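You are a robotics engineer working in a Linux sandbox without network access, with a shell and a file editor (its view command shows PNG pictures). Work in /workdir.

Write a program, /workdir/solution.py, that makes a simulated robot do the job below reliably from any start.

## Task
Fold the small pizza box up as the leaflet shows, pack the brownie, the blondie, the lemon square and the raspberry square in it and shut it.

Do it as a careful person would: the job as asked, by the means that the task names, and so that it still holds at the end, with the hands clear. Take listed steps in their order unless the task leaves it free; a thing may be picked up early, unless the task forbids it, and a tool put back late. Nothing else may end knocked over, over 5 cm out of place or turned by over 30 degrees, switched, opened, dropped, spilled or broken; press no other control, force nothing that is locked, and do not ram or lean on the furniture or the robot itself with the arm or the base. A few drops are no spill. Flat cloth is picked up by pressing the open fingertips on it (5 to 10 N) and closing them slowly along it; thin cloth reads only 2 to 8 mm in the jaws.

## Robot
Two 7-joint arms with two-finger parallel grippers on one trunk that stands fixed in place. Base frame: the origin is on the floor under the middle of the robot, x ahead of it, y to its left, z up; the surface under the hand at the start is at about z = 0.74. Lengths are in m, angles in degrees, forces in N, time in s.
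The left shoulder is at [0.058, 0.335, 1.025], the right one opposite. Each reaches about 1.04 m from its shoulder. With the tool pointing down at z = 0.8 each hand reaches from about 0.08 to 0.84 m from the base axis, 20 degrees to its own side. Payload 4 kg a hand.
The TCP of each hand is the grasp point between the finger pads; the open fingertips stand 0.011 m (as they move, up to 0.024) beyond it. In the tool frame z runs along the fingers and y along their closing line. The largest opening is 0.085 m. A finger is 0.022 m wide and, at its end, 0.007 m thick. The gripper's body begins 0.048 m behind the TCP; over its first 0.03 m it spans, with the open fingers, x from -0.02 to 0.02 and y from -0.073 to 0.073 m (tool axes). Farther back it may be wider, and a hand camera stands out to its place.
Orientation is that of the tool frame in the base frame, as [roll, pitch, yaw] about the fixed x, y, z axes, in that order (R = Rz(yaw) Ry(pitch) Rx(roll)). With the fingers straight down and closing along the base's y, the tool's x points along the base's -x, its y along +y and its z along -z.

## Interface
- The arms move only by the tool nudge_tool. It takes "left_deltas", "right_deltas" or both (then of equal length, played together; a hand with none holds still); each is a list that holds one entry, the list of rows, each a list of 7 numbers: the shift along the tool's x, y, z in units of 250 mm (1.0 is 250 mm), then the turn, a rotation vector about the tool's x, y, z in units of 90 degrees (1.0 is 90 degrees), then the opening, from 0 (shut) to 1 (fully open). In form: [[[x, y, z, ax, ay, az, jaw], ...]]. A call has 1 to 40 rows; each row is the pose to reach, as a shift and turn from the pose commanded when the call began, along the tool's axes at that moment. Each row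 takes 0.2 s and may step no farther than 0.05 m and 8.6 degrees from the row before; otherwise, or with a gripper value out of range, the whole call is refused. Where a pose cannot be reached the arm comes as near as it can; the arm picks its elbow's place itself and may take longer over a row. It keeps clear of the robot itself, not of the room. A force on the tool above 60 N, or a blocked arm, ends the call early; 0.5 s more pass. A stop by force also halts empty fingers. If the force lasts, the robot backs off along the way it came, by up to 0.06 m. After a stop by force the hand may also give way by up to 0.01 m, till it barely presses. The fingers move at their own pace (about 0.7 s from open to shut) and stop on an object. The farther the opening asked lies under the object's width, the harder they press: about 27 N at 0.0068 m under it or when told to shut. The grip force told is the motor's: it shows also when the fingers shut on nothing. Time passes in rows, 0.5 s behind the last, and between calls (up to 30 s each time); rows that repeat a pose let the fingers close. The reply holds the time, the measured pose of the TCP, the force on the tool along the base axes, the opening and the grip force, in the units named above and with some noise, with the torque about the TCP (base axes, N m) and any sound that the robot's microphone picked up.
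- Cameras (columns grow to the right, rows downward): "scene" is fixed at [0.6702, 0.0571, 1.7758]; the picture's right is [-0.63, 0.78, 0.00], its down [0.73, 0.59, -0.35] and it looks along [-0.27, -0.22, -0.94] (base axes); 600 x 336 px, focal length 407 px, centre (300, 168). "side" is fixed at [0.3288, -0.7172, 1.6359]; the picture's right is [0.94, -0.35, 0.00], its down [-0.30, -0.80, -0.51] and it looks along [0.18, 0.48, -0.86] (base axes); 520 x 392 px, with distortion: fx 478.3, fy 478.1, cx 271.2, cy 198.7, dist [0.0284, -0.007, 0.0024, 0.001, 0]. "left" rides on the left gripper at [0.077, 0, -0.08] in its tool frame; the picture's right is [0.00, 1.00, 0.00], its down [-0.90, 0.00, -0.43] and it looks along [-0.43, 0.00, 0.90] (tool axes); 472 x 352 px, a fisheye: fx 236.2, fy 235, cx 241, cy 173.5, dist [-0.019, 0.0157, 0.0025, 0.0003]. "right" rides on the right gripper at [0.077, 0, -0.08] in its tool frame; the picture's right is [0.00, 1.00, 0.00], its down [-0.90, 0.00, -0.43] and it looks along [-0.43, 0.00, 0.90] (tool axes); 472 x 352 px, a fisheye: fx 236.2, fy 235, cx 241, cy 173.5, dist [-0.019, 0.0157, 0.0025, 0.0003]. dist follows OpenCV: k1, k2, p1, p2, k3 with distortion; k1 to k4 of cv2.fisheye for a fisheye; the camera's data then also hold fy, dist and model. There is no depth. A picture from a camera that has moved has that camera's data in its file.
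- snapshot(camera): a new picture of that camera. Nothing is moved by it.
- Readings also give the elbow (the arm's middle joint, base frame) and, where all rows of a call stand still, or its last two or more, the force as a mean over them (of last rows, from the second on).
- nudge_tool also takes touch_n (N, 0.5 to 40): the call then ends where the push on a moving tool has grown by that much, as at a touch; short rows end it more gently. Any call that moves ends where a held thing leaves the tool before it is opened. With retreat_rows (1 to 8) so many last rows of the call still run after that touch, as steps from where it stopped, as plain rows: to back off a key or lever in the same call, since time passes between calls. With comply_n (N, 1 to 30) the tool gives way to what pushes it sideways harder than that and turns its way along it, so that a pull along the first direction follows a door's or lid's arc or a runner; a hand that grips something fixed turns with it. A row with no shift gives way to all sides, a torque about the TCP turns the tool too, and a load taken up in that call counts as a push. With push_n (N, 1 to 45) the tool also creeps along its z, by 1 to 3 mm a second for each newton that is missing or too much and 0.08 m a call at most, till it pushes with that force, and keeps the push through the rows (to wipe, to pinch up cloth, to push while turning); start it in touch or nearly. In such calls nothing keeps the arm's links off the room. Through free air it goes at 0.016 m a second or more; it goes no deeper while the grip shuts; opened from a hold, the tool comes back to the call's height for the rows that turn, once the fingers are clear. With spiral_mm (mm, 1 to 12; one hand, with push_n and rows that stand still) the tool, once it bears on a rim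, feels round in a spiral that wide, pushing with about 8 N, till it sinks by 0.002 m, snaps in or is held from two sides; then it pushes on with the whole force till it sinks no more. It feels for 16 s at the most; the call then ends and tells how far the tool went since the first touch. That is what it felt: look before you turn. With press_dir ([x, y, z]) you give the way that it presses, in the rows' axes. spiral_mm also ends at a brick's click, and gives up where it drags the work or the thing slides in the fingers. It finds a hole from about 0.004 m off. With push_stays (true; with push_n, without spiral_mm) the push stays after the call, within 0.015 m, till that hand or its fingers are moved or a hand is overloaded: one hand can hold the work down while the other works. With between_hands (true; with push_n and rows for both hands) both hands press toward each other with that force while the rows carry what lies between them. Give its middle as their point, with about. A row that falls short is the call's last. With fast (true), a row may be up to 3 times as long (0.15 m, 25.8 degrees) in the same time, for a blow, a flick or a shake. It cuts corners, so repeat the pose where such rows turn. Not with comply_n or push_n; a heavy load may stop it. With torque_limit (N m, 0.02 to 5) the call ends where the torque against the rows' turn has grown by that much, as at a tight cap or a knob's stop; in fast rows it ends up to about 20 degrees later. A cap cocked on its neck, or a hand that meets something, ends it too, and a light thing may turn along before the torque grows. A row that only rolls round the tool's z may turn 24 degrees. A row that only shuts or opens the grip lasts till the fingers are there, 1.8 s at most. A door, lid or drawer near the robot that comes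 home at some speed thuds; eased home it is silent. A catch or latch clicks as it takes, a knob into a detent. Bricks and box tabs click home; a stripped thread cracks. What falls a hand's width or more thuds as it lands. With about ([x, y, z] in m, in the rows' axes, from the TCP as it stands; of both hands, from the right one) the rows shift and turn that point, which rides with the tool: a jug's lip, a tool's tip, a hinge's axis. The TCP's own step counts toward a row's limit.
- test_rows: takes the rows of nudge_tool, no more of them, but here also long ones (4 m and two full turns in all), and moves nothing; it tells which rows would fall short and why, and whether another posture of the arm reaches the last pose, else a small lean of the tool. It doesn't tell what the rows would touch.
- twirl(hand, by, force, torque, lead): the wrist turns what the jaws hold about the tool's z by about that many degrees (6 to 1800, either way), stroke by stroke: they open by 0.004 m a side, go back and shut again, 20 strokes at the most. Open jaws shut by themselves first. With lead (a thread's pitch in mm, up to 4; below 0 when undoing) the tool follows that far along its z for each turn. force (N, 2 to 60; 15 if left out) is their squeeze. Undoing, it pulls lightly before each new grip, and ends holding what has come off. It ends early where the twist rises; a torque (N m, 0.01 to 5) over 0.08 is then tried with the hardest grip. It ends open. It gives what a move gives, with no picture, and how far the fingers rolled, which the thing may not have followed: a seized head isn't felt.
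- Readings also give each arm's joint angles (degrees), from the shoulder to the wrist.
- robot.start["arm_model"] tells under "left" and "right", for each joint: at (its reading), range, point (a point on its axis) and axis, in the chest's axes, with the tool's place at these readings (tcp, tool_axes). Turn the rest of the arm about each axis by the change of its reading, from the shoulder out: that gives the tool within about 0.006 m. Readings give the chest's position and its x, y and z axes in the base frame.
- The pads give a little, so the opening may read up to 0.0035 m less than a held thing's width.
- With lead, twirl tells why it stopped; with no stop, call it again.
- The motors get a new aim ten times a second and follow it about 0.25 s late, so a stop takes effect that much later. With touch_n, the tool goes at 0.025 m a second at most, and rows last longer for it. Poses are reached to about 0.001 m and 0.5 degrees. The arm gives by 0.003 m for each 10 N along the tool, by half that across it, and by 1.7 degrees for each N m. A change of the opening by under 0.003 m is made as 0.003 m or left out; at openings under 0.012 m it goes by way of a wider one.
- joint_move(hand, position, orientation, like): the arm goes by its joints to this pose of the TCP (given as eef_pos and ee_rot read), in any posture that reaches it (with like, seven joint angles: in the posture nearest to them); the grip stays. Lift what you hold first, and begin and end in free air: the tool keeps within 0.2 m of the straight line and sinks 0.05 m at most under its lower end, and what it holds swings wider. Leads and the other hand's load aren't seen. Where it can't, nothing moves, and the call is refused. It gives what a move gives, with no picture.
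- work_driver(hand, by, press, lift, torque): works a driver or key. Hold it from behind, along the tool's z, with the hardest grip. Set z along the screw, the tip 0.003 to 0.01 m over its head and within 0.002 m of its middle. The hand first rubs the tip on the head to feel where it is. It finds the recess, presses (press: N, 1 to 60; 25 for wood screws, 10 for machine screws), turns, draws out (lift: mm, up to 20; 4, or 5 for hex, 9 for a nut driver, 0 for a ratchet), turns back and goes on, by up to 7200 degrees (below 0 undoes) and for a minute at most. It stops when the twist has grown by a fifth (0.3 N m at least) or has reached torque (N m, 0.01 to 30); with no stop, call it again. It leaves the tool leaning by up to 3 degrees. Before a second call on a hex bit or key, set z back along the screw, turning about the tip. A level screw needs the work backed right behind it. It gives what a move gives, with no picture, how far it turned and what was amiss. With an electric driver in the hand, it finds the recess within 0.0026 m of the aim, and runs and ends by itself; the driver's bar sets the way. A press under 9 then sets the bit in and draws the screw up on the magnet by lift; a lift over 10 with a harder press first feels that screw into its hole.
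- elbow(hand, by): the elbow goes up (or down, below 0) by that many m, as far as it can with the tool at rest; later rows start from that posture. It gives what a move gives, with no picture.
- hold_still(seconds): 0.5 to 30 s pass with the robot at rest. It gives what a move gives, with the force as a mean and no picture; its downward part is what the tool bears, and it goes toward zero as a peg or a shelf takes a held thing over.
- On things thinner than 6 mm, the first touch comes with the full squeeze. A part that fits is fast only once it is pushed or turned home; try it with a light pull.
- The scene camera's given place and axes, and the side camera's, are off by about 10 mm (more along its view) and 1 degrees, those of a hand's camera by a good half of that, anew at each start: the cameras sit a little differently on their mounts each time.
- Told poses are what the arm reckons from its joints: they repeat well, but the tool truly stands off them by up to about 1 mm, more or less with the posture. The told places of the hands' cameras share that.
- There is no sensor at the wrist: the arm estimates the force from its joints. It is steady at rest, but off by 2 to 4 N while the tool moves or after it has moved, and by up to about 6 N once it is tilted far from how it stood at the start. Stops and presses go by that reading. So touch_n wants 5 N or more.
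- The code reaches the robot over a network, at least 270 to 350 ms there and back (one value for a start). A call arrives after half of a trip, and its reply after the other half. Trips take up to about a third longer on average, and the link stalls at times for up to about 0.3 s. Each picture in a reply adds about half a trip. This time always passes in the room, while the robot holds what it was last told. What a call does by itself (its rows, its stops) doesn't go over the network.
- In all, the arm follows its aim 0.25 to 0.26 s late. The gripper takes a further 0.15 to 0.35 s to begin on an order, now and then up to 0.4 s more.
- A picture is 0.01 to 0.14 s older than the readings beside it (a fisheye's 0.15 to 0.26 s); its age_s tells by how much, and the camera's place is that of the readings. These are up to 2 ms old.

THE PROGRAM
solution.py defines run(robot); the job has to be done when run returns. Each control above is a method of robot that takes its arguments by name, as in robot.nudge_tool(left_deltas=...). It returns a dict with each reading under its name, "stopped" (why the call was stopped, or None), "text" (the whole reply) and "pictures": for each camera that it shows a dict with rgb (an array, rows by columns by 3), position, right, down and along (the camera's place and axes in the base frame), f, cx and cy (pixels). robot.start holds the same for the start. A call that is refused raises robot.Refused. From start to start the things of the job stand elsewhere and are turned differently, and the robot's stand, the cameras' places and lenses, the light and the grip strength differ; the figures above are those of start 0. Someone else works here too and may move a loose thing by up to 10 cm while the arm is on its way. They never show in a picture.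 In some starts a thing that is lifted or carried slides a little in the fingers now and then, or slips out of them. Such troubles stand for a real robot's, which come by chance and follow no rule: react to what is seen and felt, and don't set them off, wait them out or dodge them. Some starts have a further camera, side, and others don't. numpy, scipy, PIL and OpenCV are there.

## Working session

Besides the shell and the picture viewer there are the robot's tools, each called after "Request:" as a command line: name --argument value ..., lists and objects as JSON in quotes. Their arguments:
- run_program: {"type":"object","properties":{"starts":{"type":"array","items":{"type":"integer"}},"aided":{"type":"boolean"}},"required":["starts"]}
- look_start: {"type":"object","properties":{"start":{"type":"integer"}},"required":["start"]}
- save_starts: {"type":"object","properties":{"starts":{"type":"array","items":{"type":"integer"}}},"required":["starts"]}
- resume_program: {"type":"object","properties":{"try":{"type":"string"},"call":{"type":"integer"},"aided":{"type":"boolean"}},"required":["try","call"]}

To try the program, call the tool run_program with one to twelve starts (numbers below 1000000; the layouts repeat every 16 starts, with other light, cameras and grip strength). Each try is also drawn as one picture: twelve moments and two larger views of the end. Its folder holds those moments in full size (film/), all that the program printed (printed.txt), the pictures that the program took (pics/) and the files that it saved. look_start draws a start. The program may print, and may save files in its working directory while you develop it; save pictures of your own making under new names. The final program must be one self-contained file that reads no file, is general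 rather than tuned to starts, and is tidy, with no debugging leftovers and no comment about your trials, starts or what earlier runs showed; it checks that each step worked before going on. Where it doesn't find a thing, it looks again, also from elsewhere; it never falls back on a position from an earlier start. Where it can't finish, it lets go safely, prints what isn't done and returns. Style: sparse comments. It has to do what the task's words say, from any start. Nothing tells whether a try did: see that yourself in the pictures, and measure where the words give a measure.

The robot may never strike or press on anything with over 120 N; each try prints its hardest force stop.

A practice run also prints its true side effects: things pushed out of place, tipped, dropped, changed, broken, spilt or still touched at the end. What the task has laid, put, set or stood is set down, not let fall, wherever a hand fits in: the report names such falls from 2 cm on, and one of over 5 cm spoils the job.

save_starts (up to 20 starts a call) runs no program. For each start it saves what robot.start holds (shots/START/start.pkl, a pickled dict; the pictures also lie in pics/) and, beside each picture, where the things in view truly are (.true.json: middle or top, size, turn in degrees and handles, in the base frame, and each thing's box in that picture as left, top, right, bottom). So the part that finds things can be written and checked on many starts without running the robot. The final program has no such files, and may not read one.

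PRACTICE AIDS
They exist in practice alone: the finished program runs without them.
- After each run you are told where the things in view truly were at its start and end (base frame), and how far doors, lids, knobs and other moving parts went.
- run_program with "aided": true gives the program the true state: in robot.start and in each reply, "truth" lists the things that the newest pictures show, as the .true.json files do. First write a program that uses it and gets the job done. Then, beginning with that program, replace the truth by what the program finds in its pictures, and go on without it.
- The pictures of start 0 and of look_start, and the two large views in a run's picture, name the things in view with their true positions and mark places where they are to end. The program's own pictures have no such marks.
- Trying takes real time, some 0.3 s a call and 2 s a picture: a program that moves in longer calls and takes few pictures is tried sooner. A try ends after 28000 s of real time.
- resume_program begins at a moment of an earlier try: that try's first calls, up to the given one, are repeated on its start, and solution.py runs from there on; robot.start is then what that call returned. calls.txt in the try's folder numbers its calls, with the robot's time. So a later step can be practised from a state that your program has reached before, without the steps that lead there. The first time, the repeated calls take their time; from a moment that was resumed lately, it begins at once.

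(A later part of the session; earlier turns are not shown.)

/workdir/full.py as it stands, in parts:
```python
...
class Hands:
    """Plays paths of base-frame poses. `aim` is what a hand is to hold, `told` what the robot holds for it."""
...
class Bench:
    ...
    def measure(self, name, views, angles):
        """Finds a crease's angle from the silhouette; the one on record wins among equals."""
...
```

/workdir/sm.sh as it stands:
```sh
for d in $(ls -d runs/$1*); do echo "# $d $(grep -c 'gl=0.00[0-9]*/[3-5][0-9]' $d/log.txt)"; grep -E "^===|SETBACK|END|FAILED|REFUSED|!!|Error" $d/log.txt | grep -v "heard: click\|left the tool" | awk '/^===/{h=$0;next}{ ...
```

Request:
run_program --starts '[3,4,6,7,9,10,12,14,18]' --aided true

```text
start 3: the program ran to its end; ended at 541 s after 202 calls; force stops 0; side effects: none; picture: runs/051_start3/film.png
truly, at the start (base frame, m): small pizza box middle [0.418, -0.218, 0.741], turned -167.0 degrees; brownie middle [0.426, 0.249, 0.762], turned -105.0 degrees; small pizza box inside top [0.418, -0.22, 0.743], turned -167.0 degrees; blondie middle [0.4, 0.167, 0.762], turned -112.0 degrees; lemon square middle [0.521, 0.219, 0.762], turned -110.0 degrees; raspberry square middle [0.495, 0.137, 0.762], turned -103.0 degrees; small pizza box left side middle [0.527, -0.193, 0.741], turned to 0.0 degrees (shut 90.0, open 0.0); small pizza box left front ear middle [0.501, -0.078, 0.741], turned to -0.0 degrees (shut 90.0, open 0.0); small pizza box front wall middle [0.392, -0.104, 0.741], turned to -0.0 degrees (shut 90.0, open 0.0); small pizza box wall top middle [0.385, -0.075, 0.741], turned to -0.0 degrees (shut 90.0, open 0.0); small pizza box left back ear middle [0.553, -0.307, 0.741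], turned to 0.0 degrees (shut 90.0, open 0.0); cooling board middle [0.46, 0.193, 0.745], turned -108.0 degrees; small pizza box inner wall middle [0.379, -0.048, 0.741], turned to 0.0 degrees (shut 90.0, open 0.0); small pizza box back wall middle [0.444, -0.332, 0.741], turned to -0.0 degrees (shut 90.0, open 0.0); small pizza box right side middle [0.309, -0.243, 0.741], turned to 0.0 degrees (shut 90.0, open 0.0); pizza box leaflet middle [0.796, -0.282, 0.873], turned -103.0 degrees
truly, at the end (base frame, m): small pizza box middle [0.446, -0.152, 0.742], turned 178.0 degrees; brownie middle [0.426, 0.249, 0.762], turned -105.0 degrees; small pizza box inside top [0.446, -0.154, 0.743], turned 178.0 degrees; blondie middle [0.4, 0.167, 0.762], turned -112.0 degrees; lemon square middle [0.521, 0.219, 0.762], turned -110.0 degrees; raspberry square middle [0.495, 0.137, 0.762], turned -103.0 degrees; small pizza box lid flap middle [0.434, -0.489, 0.742], turned to 0.1 degrees (shut 90.0, open 0.0); cooling board middle [0.46, 0.193, 0.745], turned -108.0 degrees; small pizza box lid middle [0.438, -0.381, 0.741], turned to 0.0 degrees (shut 90.0, open 0.0); small pizza box right lid wing middle [0.336, -0.381, 0.743], turned to 4.0 degrees (shut 90.0, open 0.0); small pizza box left lid wing middle [0.516, -0.387, 0.761], turned to 101.4 degrees (shut 90.0, open 0.0); small pizza box wall top middle [0.449, -0.064, 0.793], turned to 90.1 degrees (shut 90.0, open 0.0); small pizza box right front ear middle [0.392, -0.062, 0.766], turned to 89.6 degrees (shut 90.0, open 0.0); small pizza box front wall middle [0.449, -0.061, 0.767], turned to 89.5 degrees (shut 90.0, open 0.0); small pizza box inner wall middle [0.448, -0.068, 0.767], turned to 89.1 degrees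 (shut 90.0, open 0.0); small pizza box back wall middle [0.442, -0.27, 0.742], turned to -0.0 degrees (shut 90.0, open 0.0)
truly, parts that move: small pizza box left side turns from 90 (shut) to 0 (open) degrees: 0 at the start, 0 to 158.7 on the way, 91.5 at the end; small pizza box left front ear turns from 90 (shut) to 0 (open) degrees: -0 at the start, -71.4 to 149.3 on the way, 89.6 at the end; small pizza box front wall turns from 90 (shut) to 0 (open) degrees: -0 at the start, -0.1 to 90.7 on the way, 89.5 at the end; small pizza box wall top turns from 90 (shut) to 0 (open) degrees: -0 at the start, -0 to 91.5 on the way, 90.1 at the end; small pizza box left back ear turns from 90 (shut) to 0 (open) degrees: 0 at the start, -71.3 to 150.3 on the way, 88.2 at the end; small pizza box inner wall turns from 90 (shut) to 0 (open) degrees: 0 at the start, 0 to 139.1 on the way, 89.1 at the end; small pizza box back wall turns from 90 (shut) to 0 (open) degrees: -0 at the start, -0.1 to -0 on the way, -0 at the end; small pizza box right side turns from 90 (shut) to 0 (open) degrees: 0 at the start, 0 to 159.8 on the way, 91.5 at the end
near wing: the finger slipped off the near wing

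start 4: the program ran to its end; ended at 904 s after 343 calls; force stops 0; side effects: none; picture: runs/051_start4/film.png
truly, at the start (base frame, m): small pizza box middle [0.513, -0.196, 0.741], turned 158.0 degrees; brownie middle [0.443, 0.219, 0.762], turned -160.0 degrees; small pizza box inside top [0.513, -0.198, 0.743], turned 158.0 degrees; blondie middle [0.361, 0.194, 0.762], turned -167.0 degrees; lemon square middle [0.473, 0.124, 0.762], turned -165.0 degrees; raspberry square middle [0.391, 0.098, 0.762], turned -158.0 degrees; small pizza box back wall middle [0.469, -0.305, 0.741], turned to -0.0 degrees (shut 90.0, open 0.0); cooling board middle [0.417, 0.159, 0.745], turned -163.0 degrees; small pizza box right side middle [0.409, -0.154, 0.741], turned to 0.0 degrees (shut 90.0, open 0.0); small pizza box left side middle [0.617, -0.238, 0.741], turned to 0.0 degrees (shut 90.0, open 0.0); small pizza box right back ear middle [0.366, -0.262, 0.741], turned to 0.0 degrees (shut 90.0, open 0.0); small pizza box left back ear middle [0.573, -0.346, 0.741], turned to 0.0 degrees (shut 90.0, open 0.0); small pizza box front wall middle [0.557, -0.087, 0.741], turned to -0.0 degrees (shut 90.0, open 0.0); small pizza box wall top middle [0.568, -0.061, 0.741], turned to -0.0 degrees (shut 90.0, open 0.0); small pizza box right front ear middle [0.454, -0.045, 0.741], turned to -0.0 degrees (shut 90.0, open 0.0); small pizza box left front ear middle [0.661, -0.129, 0.741], turned to -0.0 degrees (shut 90.0, open 0.0)
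truly, at the end (base frame, m): small pizza box middle [0.449, -0.19, 0.741], turned 176.0 degrees; brownie middle [0.415, -0.223, 0.755], turned 177.0 degrees; small pizza box inside top [0.449, -0.192, 0.743], turned 176.0 degrees; blondie middle [0.483, -0.228, 0.755], turned 85.0 degrees; lemon square middle [0.488, -0.16, 0.755], turned 87.0 degrees; raspberry square middle [0.417, -0.157, 0.755], turned 177.0 degrees; small pizza box wall top middle [0.455, -0.102, 0.793], turned to 88.7 degrees (shut 90.0, open 0.0); small pizza box back wall middle [0.444, -0.283, 0.767], turned to 87.7 degrees (shut 90.0, open 0.0); small pizza box left back ear middle [0.501, -0.282, 0.766], turned to 89.5 degrees (shut 90.0, open 0.0); small pizza box right back ear middle [0.387, -0.275, 0.766], turned to 89.5 degrees (shut 90.0, open 0.0); small pizza box front wall middle [0.455, -0.099, 0.767], turned to 89.5 degrees (shut 90.0, open 0.0); small pizza box lid middle [0.449, -0.197, 0.789], turned to 94.5 degrees (shut 90.0, open 0.0); small pizza box inner wall middle [0.455, -0.106, 0.768], turned to 90.5 degrees (shut 90.0, open 0.0); small pizza box lid flap middle [0.454, -0.11, 0.765], turned to 85.3 degrees (shut 90.0, open 0.0); small pizza box left front ear middle [0.512, -0.106, 0.766], turned to 89.6 degrees (shut 90.0, open 0.0); small pizza box right front ear middle [0.399, -0.099, 0.766], turned to 89.6 degrees (shut 90.0, open 0.0)
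truly, parts that move: small pizza box back wall turns from 90 (shut) to 0 (open) degrees: -0 at the start, -0.1 to 90.5 on the way, 87.7 at the end; small pizza box right side turns from 90 (shut) to 0 (open) degrees: 0 at the start, 0 to 159.4 on the way, 91.4 at the end; small pizza box left side turns from 90 (shut) to 0 (open) degrees: 0 at the start, 0 to 158.6 on the way, 91.3 at the end; small pizza box right back ear turns from 90 (shut) to 0 (open) degrees: 0 at the start, -73.7 to 151.4 on the way, 89.5 at the end; small pizza box left back ear turns from 90 (shut) to 0 (open) degrees: 0 at the start, -71.1 to 148.9 on the way, 89.5 at the end; small pizza box front wall turns from 90 (shut) to 0 (open) degrees: -0 at the start, -0 to 90.6 on the way, 89.5 at the end; small pizza box wall top turns from 90 (shut) to 0 (open) degrees: -0 at the start, -0 to 90.4 on the way, 88.7 at the end; small pizza box right front ear turns from 90 (shut) to 0 (open) degrees: -0 at the start, -73.7 to 148.8 on the way, 89.6 at the end
The box is folded, packed and shut.

start 6: the program ran to its end; ended at 1156 s after 473 calls; force stops 0; side effects: none; picture: runs/051_start6/film.png
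truly, at the start (base frame, m): small pizza box middle [0.524, -0.15, 0.741], turned 171.0 degrees; brownie middle [0.453, 0.239, 0.762], turned -107.0 degrees; small pizza box inside top [0.523, -0.152, 0.743], turned 171.0 degrees; blondie middle [0.423, 0.159, 0.762], turned -114.0 degrees; lemon square middle [0.547, 0.205, 0.762], turned -112.0 degrees; raspberry square middle [0.517, 0.124, 0.762], turned -105.0 degrees; small pizza box back wall middle [0.506, -0.266, 0.741], turned to -0.0 degrees (shut 90.0, open 0.0); small pizza box right side middle [0.413, -0.133, 0.741], turned to 0.0 degrees (shut 90.0, open 0.0); small pizza box right back ear middle [0.396, -0.249, 0.741], turned to 0.0 degrees (shut 90.0, open 0.0); small pizza box left side middle [0.635, -0.167, 0.741], turned to 0.0 degrees (shut 90.0, open 0.0); small pizza box left back ear middle [0.617, -0.282, 0.741], turned to 0.0 degrees (shut 90.0, open 0.0); cooling board middle [0.485, 0.182, 0.745], turned -110.0 degrees; small pizza box front wall middle [0.541, -0.034, 0.741], turned to -0.0 degrees (shut 90.0, open 0.0); small pizza box lid middle [0.49, -0.377, 0.741], turned to 0.0 degrees (shut 90.0, open 0.0); small pizza box right front ear middle [0.43, -0.017, 0.741], turned to -0.0 degrees (shut 90.0, open 0.0); small pizza box wall top middle [0.545, -0.005, 0.741], turned to -0.0 degrees (shut 90.0, open 0.0)
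truly, at the end (base frame, m): small pizza box middle [0.466, -0.155, 0.741], turned 179.0 degrees; brownie middle [0.503, -0.191, 0.755], turned -91.0 degrees; small pizza box inside top [0.466, -0.156, 0.743], turned 179.0 degrees; blondie middle [0.434, -0.124, 0.755], turned -91.0 degrees; lemon square middle [0.502, -0.124, 0.755], turned -91.0 degrees; raspberry square middle [0.432, -0.189, 0.755], turned -91.0 degrees; small pizza box wall top middle [0.468, -0.066, 0.793], turned to 89.2 degrees (shut 90.0, open 0.0); small pizza box back wall middle [0.465, -0.247, 0.767], turned to 87.7 degrees (shut 90.0, open 0.0); small pizza box right back ear middle [0.407, -0.242, 0.766], turned to 89.5 degrees (shut 90.0, open 0.0); small pizza box left back ear middle [0.522, -0.244, 0.766], turned to 89.5 degrees (shut 90.0, open 0.0); small pizza box front wall middle [0.468, -0.063, 0.767], turned to 89.5 degrees (shut 90.0, open 0.0); small pizza box inner wall middle [0.468, -0.07, 0.767], turned to 90.0 degrees (shut 90.0, open 0.0); small pizza box lid middle [0.466, -0.162, 0.789], turned to 94.5 degrees (shut 90.0, open 0.0); small pizza box lid flap middle [0.468, -0.074, 0.765], turned to 85.3 degrees (shut 90.0, open 0.0); small pizza box left front ear middle [0.524, -0.067, 0.766], turned to 89.6 degrees (shut 90.0, open 0.0); small pizza box right front ear middle [0.411, -0.065, 0.766], turned to 89.6 degrees (shut 90.0, open 0.0)
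truly, parts that move: small pizza box back wall turns from 90 (shut) to 0 (open) degrees: -0 at the start, -2.2 to 90.5 on the way, 87.7 at the end; small pizza box right side turns from 90 (shut) to 0 (open) degrees: 0 at the start, 0 to 159.8 on the way, 91.5 at the end; small pizza box right back ear turns from 90 (shut) to 0 (open) degrees: 0 at the start, -75 to 151.3 on the way, 89.5 at the end; small pizza box left side turns from 90 (shut) to 0 (open) degrees: 0 at the start, 0 to 158.7 on the way, 91.4 at the end; small pizza box left back ear turns from 90 (shut) to 0 (open) degrees: 0 at the start, -71.6 to 149.5 on the way, 89.5 at the end; small pizza box front wall turns from 90 (shut) to 0 (open) degrees: -0 at the start, -0 to 90.6 on the way, 89.5 at the end; small pizza box lid turns from 90 (shut) to 0 (open) degrees: 0 at the start, -2.2 to 94.5 on the way, 94.5 at the end; small pizza box right front ear turns from 90 (shut) to 0 (open) degrees: -0 at the start, -75 to 147.7 on the way, 89.6 at the end
front wall: the tabs did not click
near wing: the near wing fell back
near wing: the box is not where it was
The box is folded, packed and shut.

start 7: the program ran to its end; ended at 560 s after 203 calls; force stops 0; side effects: none; picture: runs/051_start7/film.png
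truly, at the start (base frame, m): small pizza box middle [0.441, -0.032, 0.741], turned 179.0 degrees; brownie middle [0.495, 0.243, 0.762], turned 73.0 degrees; small pizza box inside top [0.441, -0.033, 0.743], turned 179.0 degrees; blondie middle [0.524, 0.324, 0.762], turned 66.0 degrees; lemon square middle [0.401, 0.276, 0.762], turned 68.0 degrees; raspberry square middle [0.429, 0.357, 0.762], turned 75.0 degrees; small pizza box right side middle [0.328, -0.031, 0.741], turned to 0.0 degrees (shut 90.0, open 0.0); small pizza box right front ear middle [0.33, 0.087, 0.741], turned to -0.0 degrees (shut 90.0, open 0.0); small pizza box front wall middle [0.442, 0.086, 0.741], turned to -0.0 degrees (shut 90.0, open 0.0); small pizza box right back ear middle [0.327, -0.147, 0.741], turned to 0.0 degrees (shut 90.0, open 0.0); small pizza box back wall middle [0.439, -0.149, 0.741], turned to -0.0 degrees (shut 90.0, open 0.0); small pizza box wall top middle [0.442, 0.115, 0.741], turned to -0.0 degrees (shut 90.0, open 0.0); small pizza box left side middle [0.553, -0.033, 0.741], turned to 0.0 degrees (shut 90.0, open 0.0); small pizza box inner wall middle [0.442, 0.143, 0.741], turned to 0.0 degrees (shut 90.0, open 0.0); small pizza box left front ear middle [0.554, 0.085, 0.741], turned to -0.0 degrees (shut 90.0, open 0.0); boiled egg middle [0.356, 0.648, 0.771], turned -90.0 degrees
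truly, at the end (base frame, m): small pizza box middle [0.455, -0.161, 0.742], turned 177.0 degrees; brownie middle [0.495, 0.243, 0.762], turned 73.0 degrees; small pizza box inside top [0.455, -0.163, 0.743], turned 177.0 degrees; blondie middle [0.524, 0.324, 0.762], turned 66.0 degrees; lemon square middle [0.401, 0.276, 0.762], turned 68.0 degrees; raspberry square middle [0.429, 0.357, 0.762], turned 75.0 degrees; small pizza box lid flap middle [0.437, -0.497, 0.742], turned to 0.1 degrees (shut 90.0, open 0.0); small pizza box lid middle [0.443, -0.39, 0.741], turned to 0.0 degrees (shut 90.0, open 0.0); small pizza box right lid wing middle [0.341, -0.388, 0.743], turned to 3.8 degrees (shut 90.0, open 0.0); small pizza box left lid wing middle [0.52, -0.397, 0.761], turned to 101.1 degrees (shut 90.0, open 0.0); cooling board middle [0.462, 0.3, 0.745], turned 70.0 degrees; small pizza box wall top middle [0.46, -0.073, 0.793], turned to 90.0 degrees (shut 90.0, open 0.0); small pizza box right front ear middle [0.403, -0.07, 0.766], turned to 89.6 degrees (shut 90.0, open 0.0); small pizza box back wall middle [0.449, -0.278, 0.742], turned to -0.0 degrees (shut 90.0, open 0.0); small pizza box right back ear middle [0.393, -0.246, 0.766], turned to 89.8 degrees (shut 90.0, open 0.0); small pizza box front wall middle [0.46, -0.069, 0.767], turned to 89.5 degrees (shut 90.0, open 0.0)
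truly, parts that move: small pizza box right side turns from 90 (shut) to 0 (open) degrees: 0 at the start, 0 to 159.3 on the way, 91.5 at the end; small pizza box right front ear turns from 90 (shut) to 0 (open) degrees: -0 at the start, -73.5 to 147.7 on the way, 89.6 at the end; small pizza box front wall turns from 90 (shut) to 0 (open) degrees: -0 at the start, -0 to 90.6 on the way, 89.5 at the end; small pizza box right back ear turns from 90 (shut) to 0 (open) degrees: 0 at the start, -73.5 to 151.8 on the way, 89.8 at the end; small pizza box back wall turns from 90 (shut) to 0 (open) degrees: -0 at the start, -0.1 to 0.1 on the way, -0 at the end; small pizza box wall top turns from 90 (shut) to 0 (open) degrees: -0 at the start, -0 to 91.4 on the way, 90 at the end; small pizza box left side turns from 90 (shut) to 0 (open) degrees: 0 at the start, 0 to 158.8 on the way, 91.5 at the end; small pizza box inner wall turns from 90 (shut) to 0 (open) degrees: 0 at the start, 0 to 138.4 on the way, 89.2 at the end
near wing: the finger slipped off the near wing

start 9: the program ran to its end; ended at 539 s after 200 calls; force stops 0; side effects: none; picture: runs/051_start9/film.png
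truly, at the start (base frame, m): small pizza box middle [0.439, -0.09, 0.741], turned 161.0 degrees; brownie middle [0.466, 0.275, 0.762], turned 62.0 degrees; small pizza box inside top [0.439, -0.092, 0.743], turned 161.0 degrees; blondie middle [0.511, 0.348, 0.762], turned 55.0 degrees; lemon square middle [0.381, 0.327, 0.762], turned 57.0 degrees; raspberry square middle [0.426, 0.4, 0.762], turned 64.0 degrees; small pizza box right front ear middle [0.371, 0.057, 0.741], turned to -0.0 degrees (shut 90.0, open 0.0); small pizza box right side middle [0.333, -0.054, 0.741], turned to 0.0 degrees (shut 90.0, open 0.0); small pizza box front wall middle [0.477, 0.021, 0.741], turned to -0.0 degrees (shut 90.0, open 0.0); small pizza box wall top middle [0.487, 0.048, 0.741], turned to -0.0 degrees (shut 90.0, open 0.0); small pizza box inner wall middle [0.496, 0.075, 0.741], turned to 0.0 degrees (shut 90.0, open 0.0); cooling board middle [0.446, 0.338, 0.745], turned 59.0 degrees; small pizza box right back ear middle [0.296, -0.165, 0.741], turned to 0.0 degrees (shut 90.0, open 0.0); small pizza box left front ear middle [0.583, -0.016, 0.741], turned to -0.0 degrees (shut 90.0, open 0.0); boiled egg middle [0.306, 0.698, 0.771], turned -90.0 degrees; small pizza box left side middle [0.546, -0.127, 0.741], turned to 0.0 degrees (shut 90.0, open 0.0)
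truly, at the end (base frame, m): small pizza box middle [0.448, -0.172, 0.742], turned 175.0 degrees; brownie middle [0.466, 0.275, 0.762], turned 62.0 degrees; small pizza box inside top [0.448, -0.174, 0.743], turned 175.0 degrees; blondie middle [0.511, 0.348, 0.762], turned 55.0 degrees; lemon square middle [0.381, 0.327, 0.762], turned 57.0 degrees; raspberry square middle [0.426, 0.4, 0.762], turned 64.0 degrees; small pizza box lid flap middle [0.421, -0.507, 0.742], turned to 0.1 degrees (shut 90.0, open 0.0); small pizza box lid middle [0.43, -0.4, 0.741], turned to 0.0 degrees (shut 90.0, open 0.0); small pizza box left lid wing middle [0.508, -0.41, 0.761], turned to 101.5 degrees (shut 90.0, open 0.0); small pizza box right lid wing middle [0.328, -0.396, 0.743], turned to 3.7 degrees (shut 90.0, open 0.0); cooling board middle [0.446, 0.338, 0.745], turned 59.0 degrees; small pizza box back wall middle [0.439, -0.289, 0.742], turned to -0.0 degrees (shut 90.0, open 0.0); small pizza box wall top middle [0.455, -0.084, 0.792], turned to 90.8 degrees (shut 90.0, open 0.0); small pizza box right back ear middle [0.384, -0.257, 0.766], turned to 87.3 degrees (shut 90.0, open 0.0); small pizza box right front ear middle [0.399, -0.079, 0.766], turned to 89.6 degrees (shut 90.0, open 0.0); small pizza box left back ear middle [0.498, -0.265, 0.766], turned to 89.1 degrees (shut 90.0, open 0.0)
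truly, parts that move: small pizza box right front ear turns from 90 (shut) to 0 (open) degrees: -0 at the start, -74.9 to 149 on the way, 89.6 at the end; small pizza box right side turns from 90 (shut) to 0 (open) degrees: 0 at the start, 0 to 159.7 on the way, 91.5 at the end; small pizza box front wall turns from 90 (shut) to 0 (open) degrees: -0 at the start, -0.1 to 90.6 on the way, 89.5 at the end; small pizza box wall top turns from 90 (shut) to 0 (open) degrees: -0 at the start, -0 to 92.2 on the way, 90.8 at the end; small pizza box inner wall turns from 90 (shut) to 0 (open) degrees: 0 at the start, 0 to 139.7 on the way, 88.4 at the end; small pizza box right back ear turns from 90 (shut) to 0 (open) degrees: 0 at the start, -74.8 to 148.7 on the way, 87.3 at the end; small pizza box left front ear turns from 90 (shut) to 0 (open) degrees: -0 at the start, -72.5 to 150.3 on the way, 89.6 at the end; small pizza box left side turns from 90 (shut) to 0 (open) degrees: 0 at the start, 0 to 159 on the way, 91.5 at the end
near wing: the finger slipped off the near wing

start 10: the program ran to its end; ended at 1055 s after 422 calls; force stops 0; side effects: none; picture: runs/051_start10/film.png
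truly, at the start (base frame, m): small pizza box middle [0.549, -0.142, 0.741], turned -167.0 degrees; brownie middle [0.616, 0.126, 0.762], turned 15.0 degrees; small pizza box inside top [0.549, -0.144, 0.743], turned -167.0 degrees; blondie middle [0.7, 0.144, 0.762], turned 8.0 degrees; lemon square middle [0.594, 0.223, 0.762], turned 10.0 degrees; raspberry square middle [0.678, 0.242, 0.762], turned 17.0 degrees; cooling board middle [0.647, 0.184, 0.745], turned 12.0 degrees; small pizza box right side middle [0.44, -0.167, 0.741], turned to 0.0 degrees (shut 90.0, open 0.0); small pizza box right front ear middle [0.414, -0.053, 0.741], turned to -0.0 degrees (shut 90.0, open 0.0); small pizza box inner wall middle [0.51, 0.028, 0.741], turned to 0.0 degrees (shut 90.0, open 0.0); small pizza box front wall middle [0.523, -0.028, 0.741], turned to -0.0 degrees (shut 90.0, open 0.0); small pizza box right back ear middle [0.466, -0.281, 0.741], turned to 0.0 degrees (shut 90.0, open 0.0); small pizza box wall top middle [0.516, 0.0, 0.741], turned to -0.0 degrees (shut 90.0, open 0.0); small pizza box back wall middle [0.575, -0.257, 0.741], turned to -0.0 degrees (shut 90.0, open 0.0); small pizza box left front ear middle [0.632, -0.003, 0.741], turned to -0.0 degrees (shut 90.0, open 0.0); small pizza box left side middle [0.658, -0.117, 0.741], turned to 0.0 degrees (shut 90.0, open 0.0)
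truly, at the end (base frame, m): small pizza box middle [0.503, -0.124, 0.741], turned 179.0 degrees; brownie middle [0.469, -0.093, 0.755], turned -1.0 degrees; small pizza box inside top [0.503, -0.126, 0.743], turned 179.0 degrees; blondie middle [0.539, -0.094, 0.755], turned -91.0 degrees; lemon square middle [0.539, -0.16, 0.755], turned -1.0 degrees; raspberry square middle [0.47, -0.158, 0.755], turned -1.0 degrees; small pizza box wall top middle [0.505, -0.035, 0.793], turned to 90.3 degrees (shut 90.0, open 0.0); small pizza box back wall middle [0.501, -0.217, 0.767], turned to 87.7 degrees (shut 90.0, open 0.0); small pizza box right back ear middle [0.444, -0.211, 0.766], turned to 89.5 degrees (shut 90.0, open 0.0); small pizza box left back ear middle [0.559, -0.213, 0.766], turned to 89.5 degrees (shut 90.0, open 0.0); small pizza box front wall middle [0.505, -0.032, 0.767], turned to 89.5 degrees (shut 90.0, open 0.0); small pizza box inner wall middle [0.505, -0.039, 0.767], turned to 88.9 degrees (shut 90.0, open 0.0); small pizza box lid middle [0.503, -0.131, 0.789], turned to 94.4 degrees (shut 90.0, open 0.0); small pizza box lid flap middle [0.504, -0.044, 0.765], turned to 85.3 degrees (shut 90.0, open 0.0); small pizza box right front ear middle [0.448, -0.035, 0.766], turned to 89.6 degrees (shut 90.0, open 0.0); small pizza box left front ear middle [0.561, -0.037, 0.766], turned to 89.6 degrees (shut 90.0, open 0.0)
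truly, parts that move: small pizza box right side turns from 90 (shut) to 0 (open) degrees: 0 at the start, 0 to 159.1 on the way, 91.5 at the end; small pizza box right front ear turns from 90 (shut) to 0 (open) degrees: -0 at the start, -73 to 150 on the way, 89.6 at the end; small pizza box inner wall turns from 90 (shut) to 0 (open) degrees: 0 at the start, 0 to 138.6 on the way, 88.9 at the end; small pizza box front wall turns from 90 (shut) to 0 (open) degrees: -0 at the start, -0 to 90.6 on the way, 89.5 at the end; small pizza box right back ear turns from 90 (shut) to 0 (open) degrees: 0 at the start, -72.9 to 149.5 on the way, 89.5 at the end; small pizza box wall top turns from 90 (shut) to 0 (open) degrees: -0 at the start, -0 to 92.1 on the way, 90.3 at the end; small pizza box back wall turns from 90 (shut) to 0 (open) degrees: -0 at the start, -0.2 to 90.5 on the way, 87.7 at the end; small pizza box left front ear turns from 90 (shut) to 0 (open) degrees: -0 at the start, -69.3 to 149.2 on the way, 89.6 at the end
far side: the far side fell back
near wing: the near wing fell back
cake 4: a finger met something beside the cake
The box is folded, packed and shut.

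start 12: the program ran to its end; ended at 535 s after 203 calls; force stops 1, the hardest at 60 N; side effects: none; picture: runs/051_start12/film.png
truly, at the start (base frame, m): small pizza box middle [0.375, -0.078, 0.741], turned 179.0 degrees; brownie middle [0.616, 0.274, 0.762], turned 176.0 degrees; small pizza box inside top [0.375, -0.08, 0.743], turned 179.0 degrees; blondie middle [0.531, 0.284, 0.762], turned 169.0 degrees; lemon square middle [0.605, 0.175, 0.762], turned 171.0 degrees; raspberry square middle [0.519, 0.185, 0.762], turned 178.0 degrees; small pizza box left side middle [0.487, -0.08, 0.741], turned to 0.0 degrees (shut 90.0, open 0.0); small pizza box left front ear middle [0.488, 0.038, 0.741], turned to -0.0 degrees (shut 90.0, open 0.0); small pizza box front wall middle [0.376, 0.039, 0.741], turned to -0.0 degrees (shut 90.0, open 0.0); small pizza box wall top middle [0.377, 0.068, 0.741], turned to -0.0 degrees (shut 90.0, open 0.0); small pizza box left back ear middle [0.485, -0.197, 0.741], turned to 0.0 degrees (shut 90.0, open 0.0); small pizza box back wall middle [0.373, -0.196, 0.741], turned to -0.0 degrees (shut 90.0, open 0.0); small pizza box inner wall middle [0.377, 0.096, 0.741], turned to 0.0 degrees (shut 90.0, open 0.0); small pizza box right side middle [0.263, -0.077, 0.741], turned to 0.0 degrees (shut 90.0, open 0.0); small pizza box right front ear middle [0.264, 0.041, 0.741], turned to -0.0 degrees (shut 90.0, open 0.0); cooling board middle [0.568, 0.229, 0.745], turned 173.0 degrees
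truly, at the end (base frame, m): small pizza box middle [0.449, -0.173, 0.742], turned 180.0 degrees; brownie middle [0.616, 0.274, 0.762], turned 176.0 degrees; small pizza box inside top [0.449, -0.175, 0.743], turned 180.0 degrees; blondie middle [0.531, 0.284, 0.762], turned 169.0 degrees; lemon square middle [0.605, 0.175, 0.762], turned 171.0 degrees; raspberry square middle [0.519, 0.185, 0.762], turned 178.0 degrees; small pizza box lid flap middle [0.449, -0.51, 0.742], turned to 0.1 degrees (shut 90.0, open 0.0); small pizza box right lid wing middle [0.352, -0.406, 0.755], turned to 43.1 degrees (shut 90.0, open 0.0); small pizza box lid middle [0.449, -0.403, 0.741], turned to 0.0 degrees (shut 90.0, open 0.0); small pizza box left lid wing middle [0.527, -0.406, 0.761], turned to 101.3 degrees (shut 90.0, open 0.0); cooling board middle [0.568, 0.229, 0.745], turned 173.0 degrees; small pizza box wall top middle [0.449, -0.085, 0.793], turned to 90.3 degrees (shut 90.0, open 0.0); small pizza box right back ear middle [0.392, -0.263, 0.766], turned to 87.6 degrees (shut 90.0, open 0.0); small pizza box back wall middle [0.449, -0.291, 0.742], turned to -0.0 degrees (shut 90.0, open 0.0); small pizza box right front ear middle [0.392, -0.085, 0.766], turned to 89.6 degrees (shut 90.0, open 0.0); small pizza box front wall middle [0.449, -0.081, 0.767], turned to 89.5 degrees (shut 90.0, open 0.0)
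truly, parts that move: small pizza box left side turns from 90 (shut) to 0 (open) degrees: 0 at the start, 0 to 158.3 on the way, 91.5 at the end; small pizza box left front ear turns from 90 (shut) to 0 (open) degrees: -0 at the start, -70.3 to 150.9 on the way, 89.6 at the end; small pizza box front wall turns from 90 (shut) to 0 (open) degrees: -0 at the start, -0 to 90.6 on the way, 89.5 at the end; small pizza box wall top turns from 90 (shut) to 0 (open) degrees: -0 at the start, -0 to 91.7 on the way, 90.3 at the end; small pizza box left back ear turns from 90 (shut) to 0 (open) degrees: 0 at the start, -70.2 to 150.9 on the way, 89.3 at the end; small pizza box back wall turns from 90 (shut) to 0 (open) degrees: -0 at the start, -0.2 to -0 on the way, -0 at the end; small pizza box inner wall turns from 90 (shut) to 0 (open) degrees: 0 at the start, 0 to 139.9 on the way, 88.9 at the end; small pizza box right side turns from 90 (shut) to 0 (open) degrees: 0 at the start, 0 to 159.3 on the way, 91.5 at the end
near wing: the arm was stopped

start 14: the program did not end by itself; ended at 29584 s after 27664 calls; force stops 0; side effects: none; picture: runs/051_start14/film.png
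truly, at the start (base frame, m): small pizza box middle [0.483, -0.115, 0.741], turned 135.0 degrees; brownie middle [0.442, 0.277, 0.762], turned -127.0 degrees; small pizza box inside top [0.481, -0.117, 0.743], turned 135.0 degrees; blondie middle [0.387, 0.211, 0.762], turned -134.0 degrees; lemon square middle [0.519, 0.213, 0.762], turned -132.0 degrees; raspberry square middle [0.464, 0.147, 0.762], turned -125.0 degrees; small pizza box left side middle [0.562, -0.195, 0.741], turned to -0.0 degrees (shut 90.0, open 0.0); small pizza box left back ear middle [0.479, -0.277, 0.741], turned to 0.0 degrees (shut 90.0, open 0.0); small pizza box back wall middle [0.4, -0.198, 0.741], turned to -0.0 degrees (shut 90.0, open 0.0); small pizza box left front ear middle [0.645, -0.111, 0.741], turned to -0.0 degrees (shut 90.0, open 0.0); small pizza box front wall middle [0.566, -0.032, 0.741], turned to -0.0 degrees (shut 90.0, open 0.0); small pizza box right side middle [0.403, -0.036, 0.741], turned to 0.0 degrees (shut 90.0, open 0.0); small pizza box wall top middle [0.586, -0.012, 0.741], turned to -0.0 degrees (shut 90.0, open 0.0); cooling board middle [0.453, 0.212, 0.745], turned -130.0 degrees; small pizza box right back ear middle [0.321, -0.119, 0.741], turned to 0.0 degrees (shut 90.0, open 0.0); small pizza box inner wall middle [0.606, 0.008, 0.741], turned to 0.0 degrees (shut 90.0, open 0.0)
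truly, at the end (base frame, m): small pizza box middle [0.45, -0.168, 0.742], turned 172.0 degrees; brownie middle [0.442, 0.277, 0.762], turned -127.0 degrees; small pizza box inside top [0.45, -0.17, 0.743], turned 172.0 degrees; blondie middle [0.387, 0.211, 0.762], turned -134.0 degrees; lemon square middle [0.519, 0.213, 0.762], turned -132.0 degrees; raspberry square middle [0.464, 0.147, 0.762], turned -125.0 degrees; small pizza box left lid wing middle [0.518, -0.413, 0.742], turned to 0.1 degrees (shut 90.0, open 0.0); small pizza box lid middle [0.417, -0.395, 0.741], turned to 0.0 degrees (shut 90.0, open 0.0); small pizza box right side middle [0.339, -0.152, 0.742], turned to 0.0 degrees (shut 90.0, open 0.0); small pizza box front wall middle [0.467, -0.052, 0.742], turned to 0.0 degrees (shut 90.0, open 0.0); small pizza box lid flap middle [0.402, -0.502, 0.742], turned to 0.0 degrees (shut 90.0, open 0.0); small pizza box right front ear middle [0.356, -0.036, 0.742], turned to 0.0 degrees (shut 90.0, open 0.0); small pizza box wall top middle [0.471, -0.024, 0.742], turned to -0.0 degrees (shut 90.0, open 0.0); small pizza box back wall middle [0.433, -0.285, 0.741], turned to -0.0 degrees (shut 90.0, open 0.0); small pizza box left back ear middle [0.544, -0.3, 0.742], turned to 0.0 degrees (shut 90.0, open 0.0); small pizza box left side middle [0.561, -0.185, 0.742], turned to 0.0 degrees (shut 90.0, open 0.0)
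truly, parts that move: small pizza box left side turns from 90 (shut) to 0 (open) degrees: -0 at the start, -0 to -0 on the way, 0 at the end; small pizza box left back ear turns from 90 (shut) to 0 (open) degrees: 0 at the start, 0 to 0 on the way, 0 at the end; small pizza box back wall turns from 90 (shut) to 0 (open) degrees: -0 at the start, -0 to -0 on the way, -0 at the end; small pizza box left front ear turns from 90 (shut) to 0 (open) degrees: -0 at the start, -0 to -0 on the way, -0 at the end; small pizza box front wall turns from 90 (shut) to 0 (open) degrees: -0 at the start, -0 to -0 on the way, 0 at the end; small pizza box right side turns from 90 (shut) to 0 (open) degrees: 0 at the start, 0 to 0 on the way, 0 at the end; small pizza box wall top turns from 90 (shut) to 0 (open) degrees: -0 at the start, -0 to -0 on the way, -0 at the end; small pizza box right back ear turns from 90 (shut) to 0 (open) degrees: 0 at the start, 0 to 0 on the way, 0 at the end

start 18: the program ran to its end; ended at 559 s after 209 calls; force stops 0; side effects: none; picture: runs/051_start18/film.png
truly, at the start (base frame, m): small pizza box middle [0.411, -0.265, 0.741], turned 166.0 degrees; brownie middle [0.405, 0.259, 0.762], turned -119.0 degrees; small pizza box inside top [0.41, -0.267, 0.743], turned 166.0 degrees; blondie middle [0.36, 0.186, 0.762], turned -126.0 degrees; lemon square middle [0.49, 0.206, 0.762], turned -124.0 degrees; raspberry square middle [0.445, 0.133, 0.762], turned -117.0 degrees; pizza box leaflet middle [0.69, -0.175, 0.873], turned -108.0 degrees; small pizza box left front ear middle [0.548, -0.178, 0.741], turned to -0.0 degrees (shut 90.0, open 0.0); small pizza box left side middle [0.52, -0.292, 0.741],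 turned to 0.0 degrees (shut 90.0, open 0.0); small pizza box front wall middle [0.44, -0.151, 0.741], turned to -0.0 degrees (shut 90.0, open 0.0); small pizza box wall top middle [0.447, -0.123, 0.741], turned to -0.0 degrees (shut 90.0, open 0.0); cooling board middle [0.425, 0.196, 0.745], turned -122.0 degrees; small pizza box inner wall middle [0.453, -0.096, 0.741], turned to 0.0 degrees (shut 90.0, open 0.0); small pizza box right front ear middle [0.331, -0.124, 0.741], turned to -0.0 degrees (shut 90.0, open 0.0); small pizza box left back ear middle [0.491, -0.405, 0.741], turned to 0.0 degrees (shut 90.0, open 0.0); small pizza box right side middle [0.302, -0.237, 0.741], turned to 0.0 degrees (shut 90.0, open 0.0)
truly, at the end (base frame, m): small pizza box middle [0.375, -0.218, 0.742], turned 177.0 degrees; brownie middle [0.405, 0.259, 0.762], turned -119.0 degrees; small pizza box inside top [0.375, -0.219, 0.743], turned 177.0 degrees; blondie middle [0.36, 0.186, 0.762], turned -126.0 degrees; lemon square middle [0.49, 0.206, 0.762], turned -124.0 degrees; raspberry square middle [0.445, 0.133, 0.762], turned -117.0 degrees; small pizza box lid flap middle [0.358, -0.554, 0.742], turned to 0.1 degrees (shut 90.0, open 0.0); small pizza box left lid wing middle [0.442, -0.454, 0.761], turned to 101.3 degrees (shut 90.0, open 0.0); cooling board middle [0.425, 0.196, 0.745], turned -122.0 degrees; small pizza box lid middle [0.364, -0.447, 0.741], turned to 0.0 degrees (shut 90.0, open 0.0); small pizza box right lid wing middle [0.262, -0.445, 0.743], turned to 3.7 degrees (shut 90.0, open 0.0); small pizza box wall top middle [0.38, -0.129, 0.793], turned to 89.7 degrees (shut 90.0, open 0.0); small pizza box front wall middle [0.38, -0.126, 0.767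], turned to 89.5 degrees (shut 90.0, open 0.0); small pizza box back wall middle [0.369, -0.335, 0.742], turned to -0.0 degrees (shut 90.0, open 0.0); small pizza box left back ear middle [0.428, -0.31, 0.766], turned to 88.1 degrees (shut 90.0, open 0.0); small pizza box inner wall middle [0.38, -0.133, 0.767], turned to 89.5 degrees (shut 90.0, open 0.0)
truly, parts that move: small pizza box left front ear turns from 90 (shut) to 0 (open) degrees: -0 at the start, -75.8 to 148.3 on the way, 89.6 at the end; small pizza box left side turns from 90 (shut) to 0 (open) degrees: 0 at the start, 0 to 160 on the way, 91.5 at the end; small pizza box front wall turns from 90 (shut) to 0 (open) degrees: -0 at the start, -0 to 90.7 on the way, 89.5 at the end; small pizza box wall top turns from 90 (shut) to 0 (open) degrees: -0 at the start, -0 to 91 on the way, 89.7 at the end; small pizza box inner wall turns from 90 (shut) to 0 (open) degrees: 0 at the start, 0 to 139.9 on the way, 89.5 at the end; small pizza box right front ear turns from 90 (shut) to 0 (open) degrees: -0 at the start, -72.3 to 149 on the way, 89.6 at the end; small pizza box left back ear turns from 90 (shut) to 0 (open) degrees: 0 at the start, -75.8 to 149 on the way, 88.1 at the end; small pizza box right side turns from 90 (shut) to 0 (open) degrees: 0 at the start, 0 to 158.9 on the way, 91.5 at the end
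near wing: the finger slipped off the near wing
```

```bash
cd /workdir; sh sm.sh 051
```

```text
# runs/051_start10 2
=== 3 far side (attempt 0) call 66 t=172
 SETBACK the far side fell back
=== 10 near wing (attempt 0) call 234 t=619
 SETBACK the near wing fell back
=== 16 cake 4 (attempt 0) call 361 t=903
 SETBACK a finger met something beside the cake
END yaw=-1 tilt=0 nbe=90 ns=92 nw=101 bw=88 lid=94 nfe=90 fw=90 wt=90 iw=89 fs=92 fbe=90 flap=85 ffe=90 fw=101 t=1055 cpu=28
# runs/051_start12 0
=== 10 near wing (attempt 0) call 187 t=500
 !! stopped in row 6 (right hand): the force on the tool passed its limit at 60 N (the readings are from after the stop); the commanded pose is now th
 SETBACK the arm was stopped
KeyError: 'near wing'
END yaw=0 tilt=0 lid=0 fw=101 bw=-0 fbe=89 nw=43 flap=0 nbe=88 iw=89 wt=90 fs=92 ns=92 nfe=90 fw=90 ffe=90 t=534 cpu=5
# runs/051_start14 
# runs/051_start18 2
=== 0 find the box (attempt 0) call 0 t=0
 !! left hand out of reach: row 1 (row 1: joint 6 at its end ; short by 0.011 m and 0.0 degrees)
=== 10 near wing (attempt 0) call 194 t=525
 SETBACK the finger slipped off the near wing
KeyError: 'near wing'
END yaw=-3 tilt=0 bw=-0 ns=92 fs=92 fw=90 nbe=91 fbe=88 wt=90 nfe=90 ffe=90 iw=90 nw=4 lid=0 fw=101 flap=0 t=558 cpu=5
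# runs/051_start3 1
=== 0 find the box (attempt 0) call 0 t=0
 !! left hand out of reach: row 3 (row 3: joint 6 at its end ; short by 0.015 m and 0.0 degrees)
=== 10 near wing (attempt 0) call 187 t=508
 SETBACK the finger slipped off the near wing
KeyError: 'near wing'
END yaw=-2 tilt=0 bw=-0 ns=92 nbe=89 fs=92 fbe=88 lid=0 fw=90 nw=4 nfe=90 wt=90 ffe=90 iw=89 fw=101 flap=0 t=541 cpu=5
# runs/051_start4 0
END yaw=-4 tilt=0 nbe=90 bw=88 nw=101 ns=91 lid=94 fbe=90 fw=101 fs=91 nfe=90 fw=90 wt=89 flap=85 iw=90 ffe=90 t=904 cpu=23
# runs/051_start6 0
=== 8 front wall (attempt 0) call 116 t=316
 !! left hand out of reach: row 1 (row 1: the arm can't take that pose from this posture; short by 0.0 m and 3.0 degrees)
 SETBACK the tabs did not click
=== 10 near wing (attempt 0) call 281 t=733
 SETBACK the near wing fell back
=== 10 near wing (attempt 1) call 299 t=768
 refit FAILED
 SETBACK the box is not where it was
END yaw=-1 tilt=0 nbe=90 nw=101 bw=88 lid=94 ns=92 flap=85 fbe=90 fw=101 fs=91 nfe=90 fw=90 wt=89 iw=90 ffe=90 t=1156 cpu=21
# runs/051_start7 2
=== 10 near wing (attempt 0) call 188 t=525
 SETBACK the finger slipped off the near wing
KeyError: 'near wing'
END yaw=-3 tilt=0 lid=0 nw=4 flap=0 bw=-0 fw=101 iw=89 nbe=90 wt=90 fbe=88 fw=90 ns=92 fs=92 nfe=90 ffe=90 t=560 cpu=5
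# runs/051_start9 2
=== 10 near wing (attempt 0) call 185 t=506
 SETBACK the finger slipped off the near wing
KeyError: 'near wing'
END yaw=-5 tilt=0 lid=0 bw=-0 fw=102 fbe=89 nw=4 flap=0 nbe=87 fs=92 nfe=90 ns=92 fw=90 wt=91 iw=88 ffe=90 t=539 cpu=5grep: runs/051_start14/log.txt: No such file or directory
grep: runs/051_start14/log.txt: No such file or directory
```

```bash
cd /workdir
ls runs/051_start14 | head; sed -n '14,40p' runs/051_start14/calls.txt | cut -c1-260; tail -2 runs/051_start14/calls.txt | cut -c1-400; du -sh runs/051_start14
```

```text
calls.txt
film
film.png
pics
printed.txt
solution.py
14 43.4 s snapshot
15 47.5 s nudge_tool
16 47.8 s snapshot
17 51.9 s nudge_tool
18 52.2 s snapshot
19 57.7 s nudge_tool
20 61.4 s nudge_tool
21 61.7 s snapshot
22 62.2 s snapshot
23 71.2 s nudge_tool
24 71.6 s snapshot
25 72.1 s snapshot
26 74.0 s nudge_tool
27 75.0 s nudge_tool
28 76.1 s nudge_tool
29 77.2 s nudge_tool
30 78.2 s nudge_tool
31 79.3 s nudge_tool
32 80.3 s nudge_tool
33 81.4 s nudge_tool
34 82.4 s nudge_tool
35 83.5 s nudge_tool
36 84.5 s nudge_tool
37 85.6 s nudge_tool
38 86.7 s nudge_tool
39 87.7 s nudge_tool
40 88.8 s nudge_tool
27663 29582.7 s nudge_tool
27664 29583.7 s nudge_tool
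8.5M	runs/051_start14
```

```bash
cd /workdir; for s in 3 4 6 7 9 10 12 18; do echo "# $s"; awk '/=== 9 /,/=== 11 /' runs/051_start$s/log.txt | grep -E "press_edge|fold<|MEASURE|===" | grep -v "^\[[0-9]*\] [0-9]*s [a-z_<]* L[^ ]* *$" | sed 's/  */ /g; s/\[[0-9]*\] [0-9]*s //; s/press_edge<fold//; s/fold<wing//; s/(attempt.*//; s/MEASURE [a-z]* wing/M/; s/L\[[^]]*\] f[a-z]*=1[0-9][0-9]//' | tr '\n' ';' | cut -c1-640; echo; done; grep -B8 "far side fell" runs/051_start10/log.txt | cut -c1-120
```

```text
# 3
=== 9 far wing ; L[-12,0,30] R[15,0,9] ; L[-12,0,30] R[19,-1,4] ; L[-11,0,30] R[22,0,4] fw=25; L[-2,1,30] R[7,1,14] fw=79; M 81 true 80; ; ; ; M 102 true 101;=== 10 near wing ; L[7,1,27] R[-18,-1,5] ; L[8,1,27] R[-22,0,3] ; L[7,1,27] nw=4; r=_measure(self,name,*a,**k); _L.append(f' MEASURE {name} {r:.0f} true {_T.get(name,0):.0f}'); return r;

# 4
=== 9 far wing ; L[-13,3,27] R[16,1,12] ; L[-12,4,26] R[20,2,8] ; L[-12,5,27] R[21,0,5] fw=25; L[-2,5,28] R[8,1,17] fw=77; M 78 true 78; ; ; M 102 true 101;=== 10 near wing ; L[7,4,23] R[-17,0,7] ; L[8,5,22] R[-21,-2,6] ; L[8,4,22] R[-17,-2,5] nw=28; L[0,5,27] R[-6,0,6] x=0.454 nw=88; M 90 true 91; L[0,5,26] R[-4,0,5] nw=170; L[0,4,26] R[-4,0,5] ; L[0,4,26] nw=101; M 101 true 101;=== 11 flap ;

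# 6
=== 9 far wing ; L[-13,2,32] R[15,-1,10] ; L[-13,2,32] R[20,0,5] ; L[-12,3,32] R[22,-1,3] fw=25; L[-2,3,32] R[8,0,17] fw=80; M 80 true 80; ; ; ; M 101 true 101;=== 10 near wing ; L[8,2,29] R[-18,1,7] ; L[8,2,28] R[-22,0,5] ; L[7,4,28] R[-18,-1,2] nw=26; L[-1,4,31] x=0.459 nw=16; M 17 true 16; M 18 true 16;=== 10 near wing ; L[9,3,25] R[-23,2,7] x=0.461; L[9,2,24] R[-23,1,5] ; L[7,3,26] R[-11,1,3] nw=44; L[-1,2,29] nw=90; M 48 true 47;=== 10 near wing ; L[-2,8,33] nw=44; L[-2,5,32] nw=97; M 97 true 98; L[-2,5,32] nw=170; L[-2,5,32] nw=102; M 102 true 102;=== 11 flap ;

# 7
=== 9 far wing ; L[-11,0,29] R[18,-1,9] ; L[-12,1,29] R[22,-2,4] ; L[-11,-1,28] R[22,-1,2] fw=25; L[0,2,29] R[9,1,15] fw=79; M 78 true 80; ; ; ; M 101 true 101;=== 10 near wing ; L[9,2,25] R[-16,2,5] ; L[8,1,24] R[-20,0,3] ; L[6,1,25] nw=4; r=_measure(self,name,*a,**k); _L.append(f' MEASURE {name} {r:.0f} true {_T.get(name,0):.0f}'); return r;

# 9
=== 9 far wing ; L[-13,6,28] R[18,-2,8] ; L[-13,7,28] R[23,-1,3] ; L[-12,7,28] R[24,-4,4] fw=25; L[-3,7,28] R[9,1,16] fw=78; M 77 true 79; L[-3,7,29] R[6,-2,4] fw=167; L[-3,7,29] R[4,-1,4] fw=170; ; M 102 true 102;=== 10 near wing ; L[6,6,25] R[-17,0,9] ; L[6,6,25] R[-20,0,6] ; L[6,6,25] x=0.449 nw=4; r=_measure(self,name,*a,**k); _L.append(f' MEASURE {name} {r:.0f} true {_T.get(name,0):.0f}'); return r;

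# 10
=== 9 far wing ; L[-14,1,29] R[17,0,8] ; L[-14,0,28] R[21,0,3] ; L[-14,2,31] R[22,-1,0] yaw=-2 fw=23; L[-4,3,29] R[9,-1,13] fw=76; M 80 true 78; ; ; ; M 104 true 101;=== 10 near wing ; L[6,2,26] R[-17,-2,4] ; L[6,2,26] R[-24,-3,4] ; L[6,2,26] R[-18,-3,0] yaw=-1 nw=26; L[-2,2,29] nw=8; M 5 true 8; M 6 true 8;=== 10 near wing ; L[7,1,26] R[-24,-2,4] x=0.507; L[6,2,27] R[-25,-3,3] ; L[6,2,27] R[-16,-1,2] nw=36; L[-3,1,30] R[-8,-2,14] nw=87; M 90 true 87; L[-3,1,30] nw=170; L[-3,1,30] nw=102; M 103 true 102;=== 11 flap ;

# 12
=== 9 far wing ; L[-10,0,30] R[17,0,12] ; L[-10,0,30] R[23,0,7] ; L[-8,2,31] R[23,-2,5] yaw=-3 fw=26; L[0,1,30] R[11,1,17] fw=78; M 79 true 78; L[0,2,31] R[4,-1,5] fw=168; L[0,2,31] R[4,-1,5] ; ; M 102 true 101;=== 10 near wing ; L[10,2,26] R[-18,0,6] ; L[10,1,26] R[-20,-1,3] yaw=-2; L[11,0,26] R[-16,-2,2] nw=27; x=0.445 nw=82; r=_measure(self,name,*a,**k); _L.append(f' MEASURE {name} {r:.0f} true {_T.get(name,0):.0f}'); return r;

# 18
=== 9 far wing ; L[-11,2,35] R[18,-1,10] ; L[-11,2,35] R[21,-2,6] ; L[-9,1,35] R[20,-3,6] fw=27; L[1,1,35] R[8,-2,19] fw=79; M 80 true 80; ; ; M 101 true 101;=== 10 near wing ; L[9,1,30] R[-14,0,9] ; L[9,1,30] R[-22,-1,9] ; L[8,-1,29] nw=4; r=_measure(self,name,*a,**k); _L.append(f' MEASURE {name} {r:.0f} true {_T.get(name,0):.0f}'); return r;

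   fit p34 err 0.1 4.2 -0.1 sh0.99 nfe=-36/-41
[76] 194s press_edge<fold L[-1,0,25]  
[77] 197s press_edge<fold L[-10,0,25] R[12,-1,8]  
[78] 198s press_edge<fold L[-10,0,25] R[16,-1,4]  
[79] 201s fold<side L[-10,1,25] R[17,0,1]  x=0.506 fs=25
[80] 204s fold<side L[-3,2,26]  fs=14
   fit p36 err 0.5 2.5 0.2 sh1.00 fs=32/14
   MEASURE far side 32 true 14
   SETBACK the far side fell back
```

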